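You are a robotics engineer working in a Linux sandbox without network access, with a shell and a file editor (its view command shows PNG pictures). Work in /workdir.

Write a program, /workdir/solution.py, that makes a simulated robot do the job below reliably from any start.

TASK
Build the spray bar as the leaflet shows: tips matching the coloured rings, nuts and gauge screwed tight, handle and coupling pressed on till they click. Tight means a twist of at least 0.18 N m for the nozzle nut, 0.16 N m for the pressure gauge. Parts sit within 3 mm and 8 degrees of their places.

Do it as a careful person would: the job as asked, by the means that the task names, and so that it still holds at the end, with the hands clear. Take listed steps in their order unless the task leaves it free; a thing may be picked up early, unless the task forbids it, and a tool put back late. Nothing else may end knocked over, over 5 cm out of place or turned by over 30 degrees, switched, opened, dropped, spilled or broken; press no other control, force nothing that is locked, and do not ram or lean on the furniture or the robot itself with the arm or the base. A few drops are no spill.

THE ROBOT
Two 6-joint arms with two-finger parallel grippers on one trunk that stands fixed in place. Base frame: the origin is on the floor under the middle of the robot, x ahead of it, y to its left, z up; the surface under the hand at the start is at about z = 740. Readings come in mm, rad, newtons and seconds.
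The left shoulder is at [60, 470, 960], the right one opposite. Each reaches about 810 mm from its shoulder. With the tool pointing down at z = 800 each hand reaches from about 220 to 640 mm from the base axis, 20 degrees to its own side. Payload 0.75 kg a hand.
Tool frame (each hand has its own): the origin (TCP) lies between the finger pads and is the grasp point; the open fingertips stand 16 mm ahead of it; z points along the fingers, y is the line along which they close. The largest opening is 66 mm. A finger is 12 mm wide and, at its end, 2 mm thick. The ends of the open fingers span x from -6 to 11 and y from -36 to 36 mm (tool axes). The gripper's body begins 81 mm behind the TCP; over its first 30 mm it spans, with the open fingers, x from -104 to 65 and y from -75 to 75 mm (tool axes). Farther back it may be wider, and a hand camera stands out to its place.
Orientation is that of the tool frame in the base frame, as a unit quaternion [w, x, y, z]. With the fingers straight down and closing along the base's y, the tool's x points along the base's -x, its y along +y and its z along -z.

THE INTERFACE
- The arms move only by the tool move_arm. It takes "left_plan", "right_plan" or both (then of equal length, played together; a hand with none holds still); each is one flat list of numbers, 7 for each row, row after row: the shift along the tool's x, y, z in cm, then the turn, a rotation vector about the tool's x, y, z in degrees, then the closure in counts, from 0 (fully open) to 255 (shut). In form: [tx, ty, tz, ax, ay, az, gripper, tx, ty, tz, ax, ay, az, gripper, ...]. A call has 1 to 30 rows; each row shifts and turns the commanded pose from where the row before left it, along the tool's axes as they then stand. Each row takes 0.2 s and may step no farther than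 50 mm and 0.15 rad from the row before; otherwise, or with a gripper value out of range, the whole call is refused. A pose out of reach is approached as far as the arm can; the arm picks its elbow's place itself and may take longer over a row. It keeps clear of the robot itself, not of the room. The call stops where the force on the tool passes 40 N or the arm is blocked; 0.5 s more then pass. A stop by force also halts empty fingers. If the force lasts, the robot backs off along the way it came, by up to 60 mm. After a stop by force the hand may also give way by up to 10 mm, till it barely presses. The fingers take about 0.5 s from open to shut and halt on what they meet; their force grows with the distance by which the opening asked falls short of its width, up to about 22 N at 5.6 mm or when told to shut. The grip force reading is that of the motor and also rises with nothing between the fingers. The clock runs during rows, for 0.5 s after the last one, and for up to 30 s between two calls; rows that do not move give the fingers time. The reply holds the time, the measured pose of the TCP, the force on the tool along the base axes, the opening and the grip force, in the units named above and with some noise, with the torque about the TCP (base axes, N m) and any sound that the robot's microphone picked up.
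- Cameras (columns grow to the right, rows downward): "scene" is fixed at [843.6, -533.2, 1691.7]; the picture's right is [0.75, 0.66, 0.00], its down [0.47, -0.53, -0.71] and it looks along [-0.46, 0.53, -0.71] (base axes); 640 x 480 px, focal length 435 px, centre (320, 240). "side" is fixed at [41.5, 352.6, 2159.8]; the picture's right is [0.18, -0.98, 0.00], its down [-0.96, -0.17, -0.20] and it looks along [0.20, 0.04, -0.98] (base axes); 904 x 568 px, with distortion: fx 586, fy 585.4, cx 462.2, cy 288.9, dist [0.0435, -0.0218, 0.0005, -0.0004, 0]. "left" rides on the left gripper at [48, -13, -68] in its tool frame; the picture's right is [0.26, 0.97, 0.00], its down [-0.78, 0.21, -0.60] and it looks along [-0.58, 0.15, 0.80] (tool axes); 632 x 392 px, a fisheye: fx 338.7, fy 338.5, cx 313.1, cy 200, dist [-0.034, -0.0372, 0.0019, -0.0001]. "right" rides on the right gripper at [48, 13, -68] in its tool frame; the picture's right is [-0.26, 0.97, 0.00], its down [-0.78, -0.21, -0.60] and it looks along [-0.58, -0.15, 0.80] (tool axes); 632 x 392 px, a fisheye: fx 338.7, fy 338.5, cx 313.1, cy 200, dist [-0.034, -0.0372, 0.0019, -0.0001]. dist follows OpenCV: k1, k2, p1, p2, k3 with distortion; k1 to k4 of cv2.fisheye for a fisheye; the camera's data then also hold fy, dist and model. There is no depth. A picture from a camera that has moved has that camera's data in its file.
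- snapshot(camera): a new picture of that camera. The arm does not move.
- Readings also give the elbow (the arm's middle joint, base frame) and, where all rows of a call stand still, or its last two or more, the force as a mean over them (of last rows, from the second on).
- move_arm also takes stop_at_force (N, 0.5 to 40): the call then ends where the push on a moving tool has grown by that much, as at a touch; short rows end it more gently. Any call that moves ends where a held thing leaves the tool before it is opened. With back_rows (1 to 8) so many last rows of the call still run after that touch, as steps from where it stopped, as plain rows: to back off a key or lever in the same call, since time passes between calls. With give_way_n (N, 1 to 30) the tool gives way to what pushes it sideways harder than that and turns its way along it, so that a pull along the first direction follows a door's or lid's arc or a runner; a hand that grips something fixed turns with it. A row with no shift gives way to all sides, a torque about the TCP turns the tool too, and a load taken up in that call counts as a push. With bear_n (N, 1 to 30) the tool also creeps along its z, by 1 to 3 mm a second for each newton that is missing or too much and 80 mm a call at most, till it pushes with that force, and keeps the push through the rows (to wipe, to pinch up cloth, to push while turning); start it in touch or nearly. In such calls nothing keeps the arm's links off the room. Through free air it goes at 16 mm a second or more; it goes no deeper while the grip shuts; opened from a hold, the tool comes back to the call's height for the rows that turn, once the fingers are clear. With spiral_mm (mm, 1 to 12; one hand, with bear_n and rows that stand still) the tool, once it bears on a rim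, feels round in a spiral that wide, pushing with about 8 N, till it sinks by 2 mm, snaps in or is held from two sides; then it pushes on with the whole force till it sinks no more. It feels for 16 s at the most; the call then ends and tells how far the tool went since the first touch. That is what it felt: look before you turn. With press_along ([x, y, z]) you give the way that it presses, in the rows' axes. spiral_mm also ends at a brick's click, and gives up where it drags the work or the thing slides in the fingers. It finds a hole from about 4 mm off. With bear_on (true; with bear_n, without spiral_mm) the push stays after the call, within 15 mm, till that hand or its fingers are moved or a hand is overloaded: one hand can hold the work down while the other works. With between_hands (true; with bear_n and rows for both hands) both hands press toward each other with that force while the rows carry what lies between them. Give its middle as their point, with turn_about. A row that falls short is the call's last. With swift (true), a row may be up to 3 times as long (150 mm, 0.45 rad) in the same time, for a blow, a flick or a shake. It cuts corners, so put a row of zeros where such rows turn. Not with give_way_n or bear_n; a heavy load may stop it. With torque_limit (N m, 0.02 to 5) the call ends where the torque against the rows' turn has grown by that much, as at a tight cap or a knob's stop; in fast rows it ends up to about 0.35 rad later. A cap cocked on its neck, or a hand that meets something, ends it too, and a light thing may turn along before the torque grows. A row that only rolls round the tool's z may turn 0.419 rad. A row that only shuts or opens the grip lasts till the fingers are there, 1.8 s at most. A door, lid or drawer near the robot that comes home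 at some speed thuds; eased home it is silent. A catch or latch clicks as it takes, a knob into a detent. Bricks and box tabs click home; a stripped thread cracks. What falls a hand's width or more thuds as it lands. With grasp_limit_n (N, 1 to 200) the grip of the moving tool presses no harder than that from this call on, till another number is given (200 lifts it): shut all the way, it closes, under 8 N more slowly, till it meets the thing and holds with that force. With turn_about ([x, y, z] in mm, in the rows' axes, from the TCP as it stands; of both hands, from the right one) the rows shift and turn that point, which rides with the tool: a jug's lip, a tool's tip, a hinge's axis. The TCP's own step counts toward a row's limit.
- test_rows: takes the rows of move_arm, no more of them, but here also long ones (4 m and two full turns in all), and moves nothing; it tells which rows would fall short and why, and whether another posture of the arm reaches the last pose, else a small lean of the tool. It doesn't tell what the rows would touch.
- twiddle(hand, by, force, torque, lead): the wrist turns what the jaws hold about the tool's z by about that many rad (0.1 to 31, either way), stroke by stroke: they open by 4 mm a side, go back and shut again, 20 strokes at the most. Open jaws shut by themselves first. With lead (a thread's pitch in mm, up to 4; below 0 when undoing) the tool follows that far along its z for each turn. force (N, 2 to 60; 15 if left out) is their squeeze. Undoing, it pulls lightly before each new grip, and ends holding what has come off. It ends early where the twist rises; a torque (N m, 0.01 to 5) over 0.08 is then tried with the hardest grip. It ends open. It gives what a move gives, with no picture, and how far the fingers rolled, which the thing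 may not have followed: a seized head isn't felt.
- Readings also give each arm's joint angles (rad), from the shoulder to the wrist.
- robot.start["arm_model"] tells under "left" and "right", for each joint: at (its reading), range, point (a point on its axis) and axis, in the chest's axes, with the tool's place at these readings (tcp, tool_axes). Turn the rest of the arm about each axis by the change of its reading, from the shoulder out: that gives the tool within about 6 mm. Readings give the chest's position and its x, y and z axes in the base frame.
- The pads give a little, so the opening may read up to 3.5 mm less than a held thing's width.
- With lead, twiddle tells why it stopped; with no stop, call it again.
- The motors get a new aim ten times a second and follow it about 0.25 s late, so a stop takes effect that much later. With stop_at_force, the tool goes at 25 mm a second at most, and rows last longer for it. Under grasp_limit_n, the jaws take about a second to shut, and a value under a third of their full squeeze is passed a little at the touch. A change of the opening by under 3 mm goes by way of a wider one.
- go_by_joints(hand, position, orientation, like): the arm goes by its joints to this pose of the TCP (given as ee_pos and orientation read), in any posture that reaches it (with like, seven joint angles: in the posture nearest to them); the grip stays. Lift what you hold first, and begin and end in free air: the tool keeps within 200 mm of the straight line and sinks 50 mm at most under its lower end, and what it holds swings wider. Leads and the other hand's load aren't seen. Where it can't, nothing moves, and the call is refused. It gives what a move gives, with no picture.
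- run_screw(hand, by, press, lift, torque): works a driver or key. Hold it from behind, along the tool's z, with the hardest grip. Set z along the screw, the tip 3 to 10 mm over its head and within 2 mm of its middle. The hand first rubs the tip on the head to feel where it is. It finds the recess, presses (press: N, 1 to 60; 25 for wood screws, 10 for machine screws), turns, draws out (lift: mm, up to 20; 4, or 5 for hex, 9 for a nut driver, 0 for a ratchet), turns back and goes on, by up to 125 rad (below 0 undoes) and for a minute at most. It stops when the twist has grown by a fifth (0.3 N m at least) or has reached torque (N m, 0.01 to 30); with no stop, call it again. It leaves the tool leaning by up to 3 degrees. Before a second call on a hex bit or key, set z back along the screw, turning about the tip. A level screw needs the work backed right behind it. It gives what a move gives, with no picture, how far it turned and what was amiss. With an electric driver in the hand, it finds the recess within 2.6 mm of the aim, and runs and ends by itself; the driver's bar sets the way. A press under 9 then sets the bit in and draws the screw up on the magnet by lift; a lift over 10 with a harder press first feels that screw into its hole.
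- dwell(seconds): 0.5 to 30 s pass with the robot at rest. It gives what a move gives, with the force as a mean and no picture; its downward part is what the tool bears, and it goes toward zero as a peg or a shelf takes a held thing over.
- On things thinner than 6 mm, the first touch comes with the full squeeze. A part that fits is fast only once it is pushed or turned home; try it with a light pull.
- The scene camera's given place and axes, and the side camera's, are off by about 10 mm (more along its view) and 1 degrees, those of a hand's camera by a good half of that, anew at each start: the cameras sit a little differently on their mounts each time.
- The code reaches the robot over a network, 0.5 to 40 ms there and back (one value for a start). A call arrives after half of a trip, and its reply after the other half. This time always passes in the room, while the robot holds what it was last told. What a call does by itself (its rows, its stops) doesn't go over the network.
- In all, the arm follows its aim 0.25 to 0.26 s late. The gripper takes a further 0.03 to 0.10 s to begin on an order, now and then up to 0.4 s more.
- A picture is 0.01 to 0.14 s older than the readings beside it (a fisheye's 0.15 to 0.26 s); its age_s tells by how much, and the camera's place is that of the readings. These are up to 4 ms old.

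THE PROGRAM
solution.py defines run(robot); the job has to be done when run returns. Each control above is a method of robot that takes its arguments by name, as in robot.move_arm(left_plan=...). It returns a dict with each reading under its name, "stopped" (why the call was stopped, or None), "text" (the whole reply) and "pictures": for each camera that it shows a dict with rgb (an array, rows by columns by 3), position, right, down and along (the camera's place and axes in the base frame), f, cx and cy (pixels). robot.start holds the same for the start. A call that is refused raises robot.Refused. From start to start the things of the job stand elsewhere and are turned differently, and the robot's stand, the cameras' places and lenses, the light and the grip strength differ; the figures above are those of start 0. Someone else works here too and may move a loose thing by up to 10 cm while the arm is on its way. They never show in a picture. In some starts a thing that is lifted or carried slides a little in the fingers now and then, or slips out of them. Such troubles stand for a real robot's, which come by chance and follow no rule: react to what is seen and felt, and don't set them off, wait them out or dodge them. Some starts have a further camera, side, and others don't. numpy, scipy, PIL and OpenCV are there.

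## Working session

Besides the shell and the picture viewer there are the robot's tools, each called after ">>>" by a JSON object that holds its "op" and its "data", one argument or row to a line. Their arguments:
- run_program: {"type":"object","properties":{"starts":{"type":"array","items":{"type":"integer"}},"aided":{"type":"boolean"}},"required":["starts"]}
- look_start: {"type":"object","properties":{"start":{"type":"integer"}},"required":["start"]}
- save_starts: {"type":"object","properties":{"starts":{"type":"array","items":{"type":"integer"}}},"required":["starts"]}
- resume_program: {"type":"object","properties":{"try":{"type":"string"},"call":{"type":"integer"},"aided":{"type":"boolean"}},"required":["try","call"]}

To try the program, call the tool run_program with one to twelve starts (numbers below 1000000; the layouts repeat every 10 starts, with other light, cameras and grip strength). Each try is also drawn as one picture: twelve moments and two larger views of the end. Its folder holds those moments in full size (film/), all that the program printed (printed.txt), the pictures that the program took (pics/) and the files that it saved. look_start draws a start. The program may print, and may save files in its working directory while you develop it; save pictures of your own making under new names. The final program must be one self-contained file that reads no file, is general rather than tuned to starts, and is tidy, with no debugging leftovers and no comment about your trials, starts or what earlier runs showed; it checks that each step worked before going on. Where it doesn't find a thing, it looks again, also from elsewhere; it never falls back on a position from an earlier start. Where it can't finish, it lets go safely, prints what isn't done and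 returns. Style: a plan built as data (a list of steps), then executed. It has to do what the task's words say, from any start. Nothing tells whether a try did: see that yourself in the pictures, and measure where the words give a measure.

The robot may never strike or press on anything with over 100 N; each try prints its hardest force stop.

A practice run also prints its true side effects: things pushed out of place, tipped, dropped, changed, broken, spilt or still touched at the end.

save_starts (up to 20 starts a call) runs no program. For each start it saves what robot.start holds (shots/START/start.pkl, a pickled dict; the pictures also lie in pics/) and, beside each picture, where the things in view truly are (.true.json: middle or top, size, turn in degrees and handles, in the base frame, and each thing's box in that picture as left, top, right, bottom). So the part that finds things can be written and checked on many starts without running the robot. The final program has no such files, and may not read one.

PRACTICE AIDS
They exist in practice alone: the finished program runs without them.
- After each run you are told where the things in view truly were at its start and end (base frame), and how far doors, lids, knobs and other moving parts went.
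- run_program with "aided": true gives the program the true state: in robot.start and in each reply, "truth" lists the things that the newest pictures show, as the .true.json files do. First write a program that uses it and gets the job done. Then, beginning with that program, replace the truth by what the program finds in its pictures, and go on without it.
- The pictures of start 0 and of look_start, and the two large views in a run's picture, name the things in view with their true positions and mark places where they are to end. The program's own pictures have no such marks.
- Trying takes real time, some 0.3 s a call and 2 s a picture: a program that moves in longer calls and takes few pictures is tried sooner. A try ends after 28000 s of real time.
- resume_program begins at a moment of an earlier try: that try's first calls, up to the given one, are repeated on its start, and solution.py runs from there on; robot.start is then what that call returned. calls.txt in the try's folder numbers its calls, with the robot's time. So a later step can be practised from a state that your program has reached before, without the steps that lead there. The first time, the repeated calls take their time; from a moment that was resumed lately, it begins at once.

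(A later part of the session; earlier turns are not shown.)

```bash
cd /workdir; ls -la src dev runs; wc -l src/* dev/*.py; cat src/_head.py src/a_geometry.py src/b_chain.py
```

```text
dev:
total 255896
drwxr-xr-x 3 agent agent      4096 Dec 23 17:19 .
drwxr-xr-x 9 agent agent      4096 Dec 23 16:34 ..
drwxr-xr-x 2 agent agent      4096 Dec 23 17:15 __pycache__
-rw-r--r-- 1 agent agent      1204 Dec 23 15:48 an1.py
-rw-r--r-- 1 agent agent      1054 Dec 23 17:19 an10.py
-rw-r--r-- 1 agent agent       440 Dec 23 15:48 an2.py
-rw-r--r-- 1 agent agent       462 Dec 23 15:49 an3.py
-rw-r--r-- 1 agent agent      2008 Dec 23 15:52 an4.py
-rw-r--r-- 1 agent agent      1651 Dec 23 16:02 an5.py
-rw-r--r-- 1 agent agent      2556 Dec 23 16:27 an6.py
-rw-r--r-- 1 agent agent      1257 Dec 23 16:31 an7.py
-rw-r--r-- 1 agent agent      1869 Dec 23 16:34 an8.py
-rw-r--r-- 1 agent agent      1834 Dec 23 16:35 an9.py
-rw-r--r-- 1 agent agent     17214 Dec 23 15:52 b0.pkl
-rw-r--r-- 1 agent agent      7485 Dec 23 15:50 ba.py
-rw-r--r-- 1 agent agent      3035 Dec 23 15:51 ba2.py
-rw-r--r-- 1 agent agent     13165 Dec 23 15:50 c0.pkl
-rw-r--r-- 1 agent agent      1148 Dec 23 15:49 cam0.py
-rw-r--r-- 1 agent agent      4478 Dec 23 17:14 exp.py
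-rw-r--r-- 1 agent agent       607 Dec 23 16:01 grid.py
-rw-r--r-- 1 agent agent      2269 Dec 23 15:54 kin.py
-rw-r--r-- 1 agent agent       688 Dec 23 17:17 lagshow.py
-rw-r--r-- 1 agent agent       281 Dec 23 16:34 lib.py
-rw-r--r-- 1 agent agent      5589 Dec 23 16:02 m6.pkl
-rw-r--r-- 1 agent agent       857 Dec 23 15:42 rec.py
-rw-r--r-- 1 agent agent       275 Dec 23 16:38 t1.py
-rw-r--r-- 1 agent agent      1210 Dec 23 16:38 t2.py
-rw-r--r-- 1 agent agent 158608447 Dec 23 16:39 t3.pkl
-rw-r--r-- 1 agent agent       769 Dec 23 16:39 t3.py
-rw-r--r-- 1 agent agent       897 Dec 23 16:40 t4.py
-rw-r--r-- 1 agent agent 103233259 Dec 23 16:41 t5.pkl
-rw-r--r-- 1 agent agent       136 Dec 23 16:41 t5.py
-rw-r--r-- 1 agent agent       339 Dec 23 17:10 t6.py
-rw-r--r-- 1 agent agent      2042 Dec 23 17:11 t7.py
-rw-r--r-- 1 agent agent      1669 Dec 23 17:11 t8.py
-rw-r--r-- 1 agent agent       647 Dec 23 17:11 t9.py
-rw-r--r-- 1 agent agent      5579 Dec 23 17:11 tools.py

runs:
total 40
drwxr-xr-x 10 agent agent 4096 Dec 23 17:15 .
drwxr-xr-x  9 agent agent 4096 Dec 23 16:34 ..
drwxr-xr-x  3 agent agent 4096 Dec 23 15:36 002_start8
drwxr-xr-x  4 agent agent 4096 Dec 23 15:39 003_start0
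drwxr-xr-x  4 agent agent 4096 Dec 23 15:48 004_start0
drwxr-xr-x  4 agent agent 4096 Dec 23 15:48 004_start11
drwxr-xr-x  4 agent agent 4096 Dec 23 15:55 005_start0
drwxr-xr-x  4 agent agent 4096 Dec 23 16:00 006_start0
drwxr-xr-x  4 agent agent 4096 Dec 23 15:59 006_start4
drwxr-xr-x  4 agent agent 4096 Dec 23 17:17 007_start0

src:
total 56
drwxr-xr-x 2 agent agent  4096 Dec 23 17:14 .
drwxr-xr-x 9 agent agent  4096 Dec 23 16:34 ..
-rw-r--r-- 1 agent agent   219 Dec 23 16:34 _head.py
-rw-r--r-- 1 agent agent  2690 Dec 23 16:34 a_geometry.py
-rw-r--r-- 1 agent agent  3544 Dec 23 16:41 b_chain.py
-rw-r--r-- 1 agent agent  3940 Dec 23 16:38 c_shapes.py
-rw-r--r-- 1 agent agent  2704 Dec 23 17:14 d_things.py
-rw-r--r-- 1 agent agent 10158 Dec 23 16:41 e_vision.py
-rw-r--r-- 1 agent agent  4671 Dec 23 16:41 f_calibration.py
-rw-r--r-- 1 agent agent  5672 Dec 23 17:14 g_arm.py
    9 src/_head.py
   87 src/a_geometry.py
   63 src/b_chain.py
   82 src/c_shapes.py
   45 src/d_things.py
  188 src/e_vision.py
   94 src/f_calibration.py
  116 src/g_arm.py
   21 dev/an1.py
   16 dev/an10.py
   10 dev/an2.py
   11 dev/an3.py
   28 dev/an4.py
   26 dev/an5.py
   44 dev/an6.py
   21 dev/an7.py
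   31 dev/an8.py
   31 dev/an9.py
  117 dev/ba.py
   53 dev/ba2.py
   20 dev/cam0.py
   68 dev/exp.py
   11 dev/grid.py
   49 dev/kin.py
   10 dev/lagshow.py
    5 dev/lib.py
   23 dev/rec.py
    8 dev/t1.py
   23 dev/t2.py
   14 dev/t3.py
   16 dev/t4.py
    4 dev/t5.py
    6 dev/t6.py
   30 dev/t7.py
   25 dev/t8.py
    9 dev/t9.py
   94 dev/tools.py
 1508 total
"""Builds the spray bar as the leaflet shows."""

import itertools
from dataclasses import dataclass, field

import cv2
import numpy as np
from numpy.linalg import inv, norm
from scipy.spatial.transform import Rotation
# ---------------------------------------------------------------- geometry

X, Y, Z = np.eye(3)
DOWN = np.diag([-1.0, 1.0, -1.0])


def unit(v):
    v = np.asarray(v, float)
    return v / (np.linalg.norm(v, axis=-1, keepdims=True) + 1e-12)


def rot(v):
    return Rotation.from_rotvec(np.asarray(v, float)).as_matrix()


def spin(axis, angle):
    """Rotation matrices about one axis, for an angle or an array of angles."""
    k = np.cross(np.eye(3), axis)
    angle = np.asarray(angle, float)[..., None, None]
    return np.eye(3) + np.sin(angle) * k + (1 - np.cos(angle)) * (k @ k)


def swing(a, b):
    """The shortest rotation that takes the direction a to the direction b."""
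    axis = np.cross(a, b)
    if np.linalg.norm(axis) < 1e-9:
        axis = np.cross(a, X if abs(a[0]) < 0.9 else Y)
    return rot(unit(axis) * angle_between(a, b))


def nearest_rotation(matrix):
    u, _, v = np.linalg.svd(matrix)
    return u @ v


def angle_between(a, b):
    return np.arccos(np.clip(np.sum(unit(a) * unit(b), -1), -1, 1))


def wrap(angle, period=2 * np.pi):
    return (angle + period / 2) % period - period / 2


def pose(turn=np.eye(3), place=(0, 0, 0)):
    turn, place = np.asarray(turn, float), np.asarray(place, float)
    frame = np.zeros(np.broadcast_shapes(turn.shape[:-2], place.shape[:-1]) + (4, 4))
    frame[..., :3, :3], frame[..., :3, 3], frame[..., 3, 3] = turn, place, 1
    return frame


def shift(offset):
    return pose(place=offset)


def apply(frame, points):
    return np.asarray(points, float) @ np.swapaxes(frame[..., :3, :3], -1, -2) + (
        frame[..., None, :3, 3] if frame.ndim > 2 else frame[:3, 3])


def nudged(frame, step):
    """The frame shifted by step[:3] and turned about its own origin by step[3:]."""
    return pose(rot(step[..., 3:]) @ frame[..., :3, :3], frame[..., :3, 3] + step[..., :3])


def gap(a, b):
    """The step that nudges frame b onto frame a."""
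    turn = Rotation.from_matrix(a[..., :3, :3] @ np.swapaxes(b[..., :3, :3], -1, -2))
    return np.concatenate([a[..., :3, 3] - b[..., :3, 3], turn.as_rotvec()], -1)


def line(a, b, count):
    """So many frames on the straight way from a to b, without a itself."""
    return nudged(a, np.linspace(0, 1, count + 1)[1:, None] * gap(b, a))


def turned_about(point, turn):
    return pose(turn, point - turn @ point)


def flat_distance(a, b):
    return np.linalg.norm(np.asarray(a)[..., :2] - np.asarray(b)[..., :2], axis=-1)


def slope(function, x, step=1e-5):
    """A function's value and its derivatives, the latter along the last axis."""
    value = function(x)
    return value, np.stack([function(x + d) - value for d in np.eye(len(x)) * step], -1) / step
# ---------------------------------------------------------------- one arm's joints

class Chain:
    """Kinematics in the angles heading, lift, bend, forearm roll, wrist pitch and tool roll."""

    JOINTS = [0, 1, 3, 4, 5, 6]
    TOOL = spin(Y, -np.pi / 2) @ DOWN

    def __init__(self, start, side):
        model = start["arm_model"][side]
        chest = pose(np.transpose(start["chest axes"]), start["chest position"])
        points = apply(chest, model["point"])[self.JOINTS]
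        tool = chest @ pose(nearest_rotation(np.transpose(model["tool_axes"])), model["tcp"])
        self.shoulder = points[1]
        self.upper, self.fore, self.hand = np.linalg.norm(
            [points[2] - points[1], points[4] - points[2], tool[:3, 3] - points[4]], axis=1)
        angles = self.inverse(tool)
        ways = slope(lambda a: gap(self.forward(a), tool), angles)[1][3:].T
        self.sign = np.sign(np.sum(ways * np.array(model["axis"])[self.JOINTS], 1))
        self.zero = angles - self.sign * np.array(model["at"])[self.JOINTS]
        ends = self.zero[:, None] + self.sign[:, None] * np.array(model["range"])[self.JOINTS]
        self.low, self.high = ends.min(1) + 0.06, ends.max(1) - 0.06
        self.low[2], self.low[4] = 0.3, 0.25

    def forward(self, angles):
        heading, lift, bend, roll, pitch, twist = np.moveaxis(angles, -1, 0)
        upper = spin(Z, heading) @ spin(Y, -lift)
        fore = upper @ spin(Y, bend)
        hand = fore @ spin(X, roll) @ spin(Y, pitch) @ spin(X, twist)
        place = self.upper * upper[..., 0] + self.fore * fore[..., 0] + self.hand * hand[..., 0]
        return pose(hand @ self.TOOL, self.shoulder + place)

    def inverse(self, tool):
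        wrist = tool[..., :3, 3] - self.hand * tool[..., :3, 2] - self.shoulder
        span = np.linalg.norm(wrist, axis=-1)
        heading = np.arctan2(wrist[..., 1], wrist[..., 0])
        rise = np.arcsin(wrist[..., 2] / span)
        up, down = (np.arccos(np.clip((a * a + span * span - b * b) / (2 * a * span), -1, 1))
                    for a, b in ((self.upper, self.fore), (self.fore, self.upper)))
        hand = spin(Y, rise - down) @ spin(Z, -heading) @ tool[..., :3, :3] @ self.TOOL.T
        return np.stack([heading, rise + up, up + down,
                         np.arctan2(hand[..., 1, 0], -hand[..., 2, 0]),
                         np.arccos(np.clip(hand[..., 0, 0], -1, 1)),
                         np.arctan2(hand[..., 0, 1], hand[..., 0, 2])], -1)

    def loads(self, angles):
        """How hard the arm's weight bears on shoulder, elbow and wrist; about 1 when stretched out."""
        lift, bend, pitch = angles[..., 1], angles[..., 2], angles[..., 4]
        wrist = np.cos(lift - bend - pitch)
        elbow = np.cos(lift - bend) + 0.3 * wrist
        return np.stack([0.65 * np.cos(lift) + 0.4 * elbow, elbow, wrist], -1)

    def allows(self, angles):
        return np.all((angles > self.low) & (angles < self.high), -1)

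    def read(self, reply, side):
        """The angles that agree best with the coarse joint readings and the tool's read pose."""
        angles = self.zero + self.sign * np.array(reply[side + "_joint angles"])[self.JOINTS]
        turn = Rotation.from_quat(np.roll(reply[side + "_orientation"], -1)).as_matrix()
        tool = pose(turn, reply[side + "_ee_pos"])
        noise = np.repeat([0.08, 0.0006], 3)
        miss, rate = slope(lambda a: gap(self.forward(a), tool) / noise, angles)
        return angles - np.linalg.solve(rate.T @ rate + np.eye(6) / 0.0007 ** 2, rate.T @ miss)
```

```bash
cd /workdir; cat src/c_shapes.py src/d_things.py src/e_vision.py
```

```text
# ---------------------------------------------------------------- shapes

def _rows(width):
    return field(default_factory=lambda: np.zeros((0, width)))


@dataclass
class Shape:
    """Upright round bodies and boxes, with the edges that show on them."""

    edges: np.ndarray = _rows(6)    # point, direction
    drums: np.ndarray = _rows(6)    # x, y, lower radius, lower z, upper radius, upper z
    boxes: list = field(default_factory=list)   # (frame, half sizes)

    def __add__(self, other):
        return Shape(np.vstack([self.edges, other.edges]), np.vstack([self.drums, other.drums]),
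                     self.boxes + other.boxes)

    def at(self, x, y, z=0.0):
        return Shape(self.edges + [x, y, z, 0, 0, 0], self.drums + [x, y, 0, z, 0, z],
                     [(shift((x, y, z)) @ frame, half) for frame, half in self.boxes])

    def outline(self, eye):
        """The fixed edges and the sides of the round bodies as seen from the eye."""
        x, y, r0, z0, r1, z1 = self.drums[self.drums[:, 5] - self.drums[:, 3] > 4].T
        away = np.hypot(eye[0] - x, eye[1] - y)
        radius = r0 + (r1 - r0) * (eye[2] - z0) / (z1 - z0)
        angle = np.arctan2(eye[1] - y, eye[0] - x) + np.outer(
            [1, -1], np.arccos(np.clip(radius / (away + 1e-9), -1, 1)))
        foot, head = (np.stack([x + r * np.cos(angle), y + r * np.sin(angle), z + 0 * angle], -1)
                      for r, z in ((r0, z0), (r1, z1)))
        points = foot + np.linspace(0.15, 0.85, 5)[:, None, None, None] * (head - foot)
        sides = np.concatenate([points, np.broadcast_to(unit(head - foot), points.shape)], -1)
        return np.vstack([self.edges, sides.reshape(-1, 6)])

    def covers(self, eye, points, skin=0.25):
        """Which points lie behind the shape as seen from the eye."""
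        way = (points - eye)[:, None] + 1e-9
        x, y, r0, z0, r1, z1 = self.drums.T
        radius = np.minimum(r0, r1) if skin > 0 else (r0 + r1) / 2
        dx, dy = eye[0] - x, eye[1] - y
        square = way[..., 0] ** 2 + way[..., 1] ** 2
        middle = -(dx * way[..., 0] + dy * way[..., 1]) / square
        half = np.sqrt(np.maximum(middle ** 2 - (dx ** 2 + dy ** 2 - (radius - skin) ** 2) / square, 0))
        ends = np.stack([z0 + skin - eye[2], z1 - skin - eye[2]])[:, None] / way[..., 2]
        hidden = (np.maximum(middle - half, ends.min(0)).clip(0)
                  < np.minimum(middle + half, ends.max(0)).clip(None, 1)).any(1)
        for frame, size in self.boxes:
            start = (eye - frame[:3, 3]) @ frame[:3, :3]
            ends = np.stack([skin - size - start, size - skin - start])[:, None] / (way[:, 0] @ frame[:3, :3])
            hidden |= ends.min(0).max(1).clip(0) < ends.max(0).min(1).clip(None, 1)
        return hidden


def rim(radius, z):
    angle = np.linspace(0, 2 * np.pi, int(8 + 1.3 * radius), endpoint=False)
    cos, sin, nil = np.cos(angle), np.sin(angle), 0 * angle
    return Shape(np.column_stack([radius * cos, radius * sin, nil + z, -sin, cos, nil]))


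def drum(radius, bottom, top, upper_radius=None):
    return Shape(drums=np.array([[0, 0, radius, bottom, upper_radius or radius, top]], float))


def tube(radius, bottom, top, bore):
    return drum(radius, bottom, top) + rim(radius, top) + rim(bore, top)


def ridge(a, b, spacing=3.0):
    a, b = np.array(a, float), np.array(b, float)
    count = max(2, int(norm(b - a) / spacing))
    points = a + (np.arange(count)[:, None] + 0.5) / count * (b - a)
    return Shape(np.hstack([points, np.tile(unit(b - a), (count, 1))]))


def block(middle, size, turn=np.eye(3), edged=True):
    frame, half = pose(turn, middle), np.array(size) / 2
    shape = Shape(boxes=[(frame, half)])
    for a, b in itertools.combinations(np.array(list(itertools.product((-1, 1), repeat=3))), 2):
        if edged and np.sum(a != b) == 1:
            shape += ridge(apply(frame, a * half), apply(frame, b * half))
    return shape
# ---------------------------------------------------------------- the fingers, the bar and its parts

FINGER_EDGES = (ridge((8.7, 0, 16), (-1.1, 0, 16), 2) + ridge((-1.5, 0.1, 15), (-21, 5.45, -39.4), 4)
                + ridge((8.9, 2.44, 15), (16.2, 18.56, -21.7), 3))
FINGER_MIDDLE = np.array([3.0, 4.0, -4.0])
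FINGER_HULLS = [
    np.array([(8.7, 0, 16), (-1.1, 0, 16), (8.7, 2, 16), (-1.1, 2, 16), (-23, 6, -45), (-23, 16, -45),
              (17.5, 21.5, -28), (20, 6, -45)]),
    np.array([(x, y, z) for y in (12, 27) for x, z in ((20, -36), (25.3, -40), (27.3, -46.5), (25.3, -53))]
             + [(x, y, z) for y in (7, 26) for x, z in ((-25, -45), (-25, -90), (22, -90))]),
]

MAT_HEIGHT = 748
HOLDERS = ([(-115, 87 + 52 * i, 11, 12, 6.5) for i in range(5)]
           + [(-115, -35 - 52 * i, 10.3, 8, 5.8) for i in range(5)] + [(65, -325, 11, 14, 6.1)])
NOZZLES = [-140, -70, 0, 70, 140]
BAR_TOP, RING_TOP, NOZZLE_TOP = 50, 52, 78
PORT, VALVE, INLET = -215, 213, 275

BOARD = sum([tube(radius, 0, top, bore).at(x, y) for x, y, radius, top, bore in HOLDERS]
            + [(rim(17.5, RING_TOP) + rim(11, RING_TOP) + tube(11, RING_TOP, NOZZLE_TOP, 6.8)).at(0, y)
               for y in NOZZLES]
            + [tube(11, BAR_TOP, 66, 7).at(0, PORT),
               (drum(12, BAR_TOP, 62) + rim(12, BAR_TOP) + block((0, 0, 69), (6, 10, 10))).at(0, VALVE),
               (drum(8, 58, 74) + drum(8, 74, 81, 6.3) + rim(6.3, 81)).at(0, INLET)],
            block((0, 28.5, 32), (36, 547, 36), edged=False) + block((0, INLET, 54), (20, 20, 8), edged=False))


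def wing(side):
    corners = [(8.8, 0.3), (16, 0.5), (25.8, 8.3), (25.8, 21.6), (17.9, 21.6), (8.8, 15.5)]
    return sum([ridge((x, side * a[0], a[1]), (x, side * b[0], b[1]))
                for x in (-3.1, 3.1) for a, b in zip(corners, corners[1:])]
               + [ridge((-3.1, side * y, z), (3.1, side * y, z)) for y, z in corners[2:5]],
               block((0, side * 21.8, 15), (6.2, 8, 13.3), edged=False)
               + block((0, side * 13.3, 8.5), (6.2, 9, 14.5), edged=False))


STRAINER_SHAPE = drum(5.5, 0, 24) + rim(5.5, 0) + rim(9.6, 24) + tube(9.6, 24, 32.7, 5.6)
TIP_SHAPE = (drum(4.6, 0, 6) + rim(4.6, 0) + drum(9.5, 6, 8.7) + rim(9.5, 6) + rim(9.5, 8.7)
             + drum(6.7, 8.7, 22.2, 5) + rim(5, 22.2))
NUT_SHAPE = rim(15.5, 0) + tube(15.5, 0, 24, 6.8)
GAUGE_SHAPE = drum(5.1, 0, 24.8) + rim(5.1, 0) + drum(24.8, 24.8, 44.5) + rim(24.8, 24.8) + rim(23.7, 46.1)
COUPLING_SHAPE = (drum(14.9, 0, 25) + rim(14.9, 0) + rim(14.9, 25) + drum(13.9, 25, 35.6) + rim(13.9, 35.6)
                  + rim(6.6, 40.7) + tube(6.6, 40.7, 58, 3.5))
HANDLE_SHAPE = block((0, 0, 7.75), (15.8, 17.6, 15.5)) + wing(1) + wing(-1)
# ---------------------------------------------------------------- pictures

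class View:
    """A hand camera's picture, with the camera's frame and the pixels that the fingers leave free."""

    def __init__(self, picture, angles, opening):
        self.rgb = np.asarray(picture["rgb"])
        self.image = cv2.GaussianBlur(self.rgb.astype(np.float32), (0, 0), 0.5)
        self.focal = np.array([picture["f"], picture["fy"]])
        self.centre = np.array([picture["cx"], picture["cy"]])
        self.bend = np.r_[np.array(picture["dist"])[::-1], 1]
        self.angles, self.opening = angles, opening
        self.frame = np.eye(4)
        rows, columns = np.indices(self.rgb.shape[:2])
        self.free = np.uint8(np.hypot(columns - self.centre[0], rows - self.centre[1]) < 324)
        self.free[[0, -1]] = self.free[:, [0, -1]] = 0

    @property
    def eye(self):
        return self.frame[:3, 3]

    def pixels(self, points, frame=None):
        frame = self.frame if frame is None else frame
        local = (points - frame[:3, 3]) @ frame[:3, :3]
        radius = np.hypot(local[..., 0], local[..., 1]) + 1e-9
        angle = np.minimum(np.arctan2(radius, local[..., 2]), 1.3)
        return local[..., :2] * (angle * np.polyval(self.bend, angle ** 2) / radius)[..., None] \
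            * self.focal + self.centre

    def rays(self, pixels):
        flat = (np.asarray(pixels, float) - self.centre) / self.focal
        radius = norm(flat, axis=-1, keepdims=True) + 1e-9
        angle = np.linspace(0, 1.3, 200)
        angle = np.interp(radius, angle * np.polyval(self.bend, angle ** 2), angle)
        return np.concatenate([flat / radius * np.sin(angle), np.cos(angle)], -1) @ self.frame[:3, :3].T

    def at_height(self, pixels, z):
        rays = self.rays(pixels)
        return self.eye + rays * (z - self.eye[2]) / np.minimum(rays[..., 2:], -0.02)

    def mask_fingers(self, mount):
        for side, hull in itertools.product((-1, 1), FINGER_HULLS):
            corners = (hull + Y * self.opening / 2) * [1, side, 1]
            points = corners[:, None] + np.linspace(0, 1, 12)[:, None, None, None] * (corners - corners[:, None])
            pixels = self.pixels(points.reshape(-1, 3), mount)
            cv2.fillConvexPoly(self.free, cv2.convexHull(np.int32(pixels.round())), 0)
        self.free = cv2.erode(self.free, np.ones((5, 5), np.uint8))

    def shows(self, points):
        return sample(self.free, self.pixels(points), cv2.INTER_NEAREST) > 0

    def find_edges(self, pixels, normals, reach):
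        """How far along each normal the nearest clear edge lies, and how clear it is (0 to 1)."""
        steps = np.arange(-reach - 0.5, reach + 0.51, 0.25)
        strip = sample(self.image, pixels[:, None] + normals[:, None] * steps[:, None], cv2.INTER_CUBIC)
        rise = norm(strip[:, 4:] - strip[:, :-4], axis=2) / np.sqrt(20 + strip[:, 2:-2].mean(2).clip(0))
        before, here, after, steps = rise[:, :-2], rise[:, 1:-1], rise[:, 2:], steps[3:-3]
        peaks = (here >= after) & (here > before)
        best = np.arange(len(pixels)), (here * peaks * np.exp(-(steps / reach) ** 2 / 0.72)).argmax(1)
        lean = 0.5 * (before - after)[best] / ((before - 2 * here + after)[best] - 1e-9)
        return steps[best[1]] + 0.25 * np.clip(lean, -1, 1), np.clip(here[best] / 1.8 - 0.15, 0, 1) * peaks[best]


def sample(image, pixels, how=cv2.INTER_LINEAR):
    grid = np.float32(pixels).reshape(-1, pixels.shape[-2], 2)
    if not grid.size:
        return np.zeros(pixels.shape[:-1] + image.shape[2:])
    return cv2.remap(image, grid, None, how).reshape(pixels.shape[:-1] + image.shape[2:])


@dataclass
class Fit:
    frame: np.ndarray
    score: float = 0.0      # the share of the outline that lies on edges
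    seen: float = 0.0       # the share of the outline that is in view
    count: int = 0
    knowledge: np.ndarray = field(default_factory=lambda: np.zeros((6, 6)))


def trust(shift_mm, turn_deg, axes=np.eye(3)):
    """The inverse covariance of a frame that is known to so many mm and degrees along the axes."""
    both = np.kron(np.eye(2), axes)
    return both @ np.diag(np.r_[shift_mm * np.ones(3), np.radians(turn_deg) * np.ones(3)] ** -2.0) @ both.T


def fit_edges(sights, frame, prior, reaches, others=(), expected=None):
    """Moves a frame till, for each (view, shape), the shape's outline lies on the picture's edges."""
    expected = frame if expected is None else expected
    fit = Fit(frame)
    for reach in reaches:
        found, whole = [], 0
        for view, shape in sights:
            eye = apply(inv(frame), view.eye)
            edges = shape.outline(eye)
            edges = edges[~shape.covers(eye, edges[:, :3])]
            whole += len(edges)
            points = apply(frame, edges[:, :3])
            clear = view.shows(points)
            for other, place in others:
                back = inv(place)
                clear[clear] = ~other.covers(apply(back, view.eye), apply(back, points[clear]), 0.0)
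            if clear.sum() < 6:
                continue
            points, ways = points[clear], edges[clear, 3:] @ frame[:3, :3].T
            pixels = view.pixels(points)
            rates = (view.pixels(points + 0.01 * np.eye(3)[:, None]) - pixels) * 100
            normals = unit(np.einsum("nk,kni->ni", ways, rates)) @ [[0, 1], [-1, 0]]
            pull = np.einsum("kni,ni->nk", rates, normals)
            found.append(np.column_stack([pull, np.cross(points - frame[:3, 3], pull),
                                          *view.find_edges(pixels, normals, reach)]))
        if not found:
            return Fit(frame)
        found = np.vstack(found)
        rate, offsets, clearness = found[:, :6], found[:, 6], found[:, 7]
        step, noise = np.zeros(6), max(0.5, 0.25 * reach)
        for _ in range(3):
            weight = clearness / (1 + ((offsets - rate @ step) / (0.3 * reach)) ** 2) / noise ** 2
            knowledge = rate.T * weight @ rate
            step = np.linalg.solve(knowledge + prior, rate.T * weight @ offsets + prior @ gap(expected, frame))
        frame = nudged(frame, step)
        score = np.mean(clearness * np.exp(-2 * (offsets - rate @ step) ** 2))
        fit = Fit(frame, score, len(found) / whole, len(found), knowledge)
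    return fit


def find_mount(views, given):
    """The camera's true frame on the hand, from where the dark fingers show in its pictures."""
    offsets = np.array(list(itertools.product(np.arange(-18, 18.1, 1.5), repeat=3)))
    sights, contrast = [], 0
    for view, side in itertools.product(views, (-1, 1)):
        view.frame = pose(given[:3, :3])
        mirror = np.array([1, side, 1])
        origin = side * Y * view.opening / 2 - given[:3, 3]
        finger = Shape(FINGER_EDGES.edges * np.tile(mirror, 2)).at(*origin)
        sights.append((view, finger))
        points = finger.edges[:, :3]
        pixels = view.pixels(points)
        normals = unit(view.pixels(points + 0.1 * finger.edges[:, 3:]) - pixels) @ [[0, 1], [-1, 0]]
        normals *= np.sign(np.sum(normals * (pixels - view.pixels(FINGER_MIDDLE * mirror + origin)), 1))[:, None]
        light = np.log(cv2.GaussianBlur(view.image.mean(2), (0, 0), 1.5) + 10)
        pixels = view.pixels(points + offsets[:, None])
        contrast += np.tanh(2 * (sample(light, pixels + 3 * normals) - sample(light, pixels - 3 * normals))).sum(1)
    fit = max((fit_edges(sights, shift(offsets[i]), trust(8, 0.8), (6, 4, 3, 2, 2, 1.5), expected=np.eye(4))
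               for i in np.argsort(-contrast)[:4]), key=lambda fit: fit.score)
    return shift(given[:3, 3]) @ inv(fit.frame) @ pose(given[:3, :3]), fit.score


def plane(x_range, y_range, z, step):
    """A grid of points on a level plane."""
    return np.stack(np.meshgrid(np.arange(*x_range, step), np.arange(*y_range, step), [z], indexing="ij"), -1)[:, :, 0]


def white_rings(view):
    """Where white rings of a holder's size and height lie."""
    grid = plane(view.eye[0] + np.array([-200, 450]), view.eye[1] + np.array([-450, 450]), 10, 1.5)
    light = np.log(sample(view.image.min(2), view.pixels(grid)) + 20)
    radius = 1.5 * np.hypot(*np.mgrid[-12:13, -12:13])
    hole, ring, around = (cv2.filter2D(light, -1, np.float32(band / band.sum())) for band in
                          (radius < 4.5, (radius > 6.5) & (radius < 10.5), (radius > 13) & (radius < 17)))
    strength = np.minimum(ring - hole, ring - around) * view.shows(grid)
    peaks = (strength > 0.1) & (strength == cv2.dilate(strength, np.ones((15, 15))))
    return grid[peaks][np.argsort(-strength[peaks])[:24]]


def find_board(view):
    """The board's frame as this view has it, from the rows of white holders."""
    rings = white_rings(view)
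    flat = rings[:, 0] + 1j * rings[:, 1]
    holders = np.array([(x, y, top) for x, y, _, top, _ in HOLDERS])
    pattern = holders[:, 0] + 1j * holders[:, 1]
    guesses = {}
    for (a, b), (i, j) in itertools.product(itertools.permutations(flat, 2), itertools.combinations(pattern, 2)):
        factor = (b - a) / (j - i)
        if abs(j - i) < 110 and 0.8 < abs(factor) < 1.25 and abs(np.angle(factor)) < 0.8:
            misses = np.abs((a + factor * (pattern - i))[:, None] - flat)
            hits = np.flatnonzero(misses.min(1) < 4 + 0.06 * np.abs(pattern - (i + j) / 2))
            guesses[tuple(hits), tuple(misses.argmin(1)[hits])] = pose(
                spin(Z, np.angle(factor)), ((a - factor * i).real, (a - factor * i).imag, 0))
    best, prior = Fit(np.eye(4)), trust((60, 60, 25), (3, 3, 10))
    for (hits, peaks), frame in sorted(guesses.items(), key=lambda item: -len(item[0][0]))[:10]:
        seen, step = view.pixels(rings[list(peaks)]), np.zeros(6)
        for _ in range(4):
            miss, rate = slope(
                lambda d: (view.pixels(apply(nudged(frame, d), holders[list(hits)])) - seen).ravel(), step)
            step = step - np.linalg.solve(rate.T @ rate + prior, rate.T @ miss + prior @ step)
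        fit = fit_edges([(view, BOARD)], nudged(frame, step), prior, (6, 6, 5, 4, 3, 2, 2), expected=frame)
        best = max(best, fit, key=lambda fit: fit.score * min(fit.count, 200))
    return best
```

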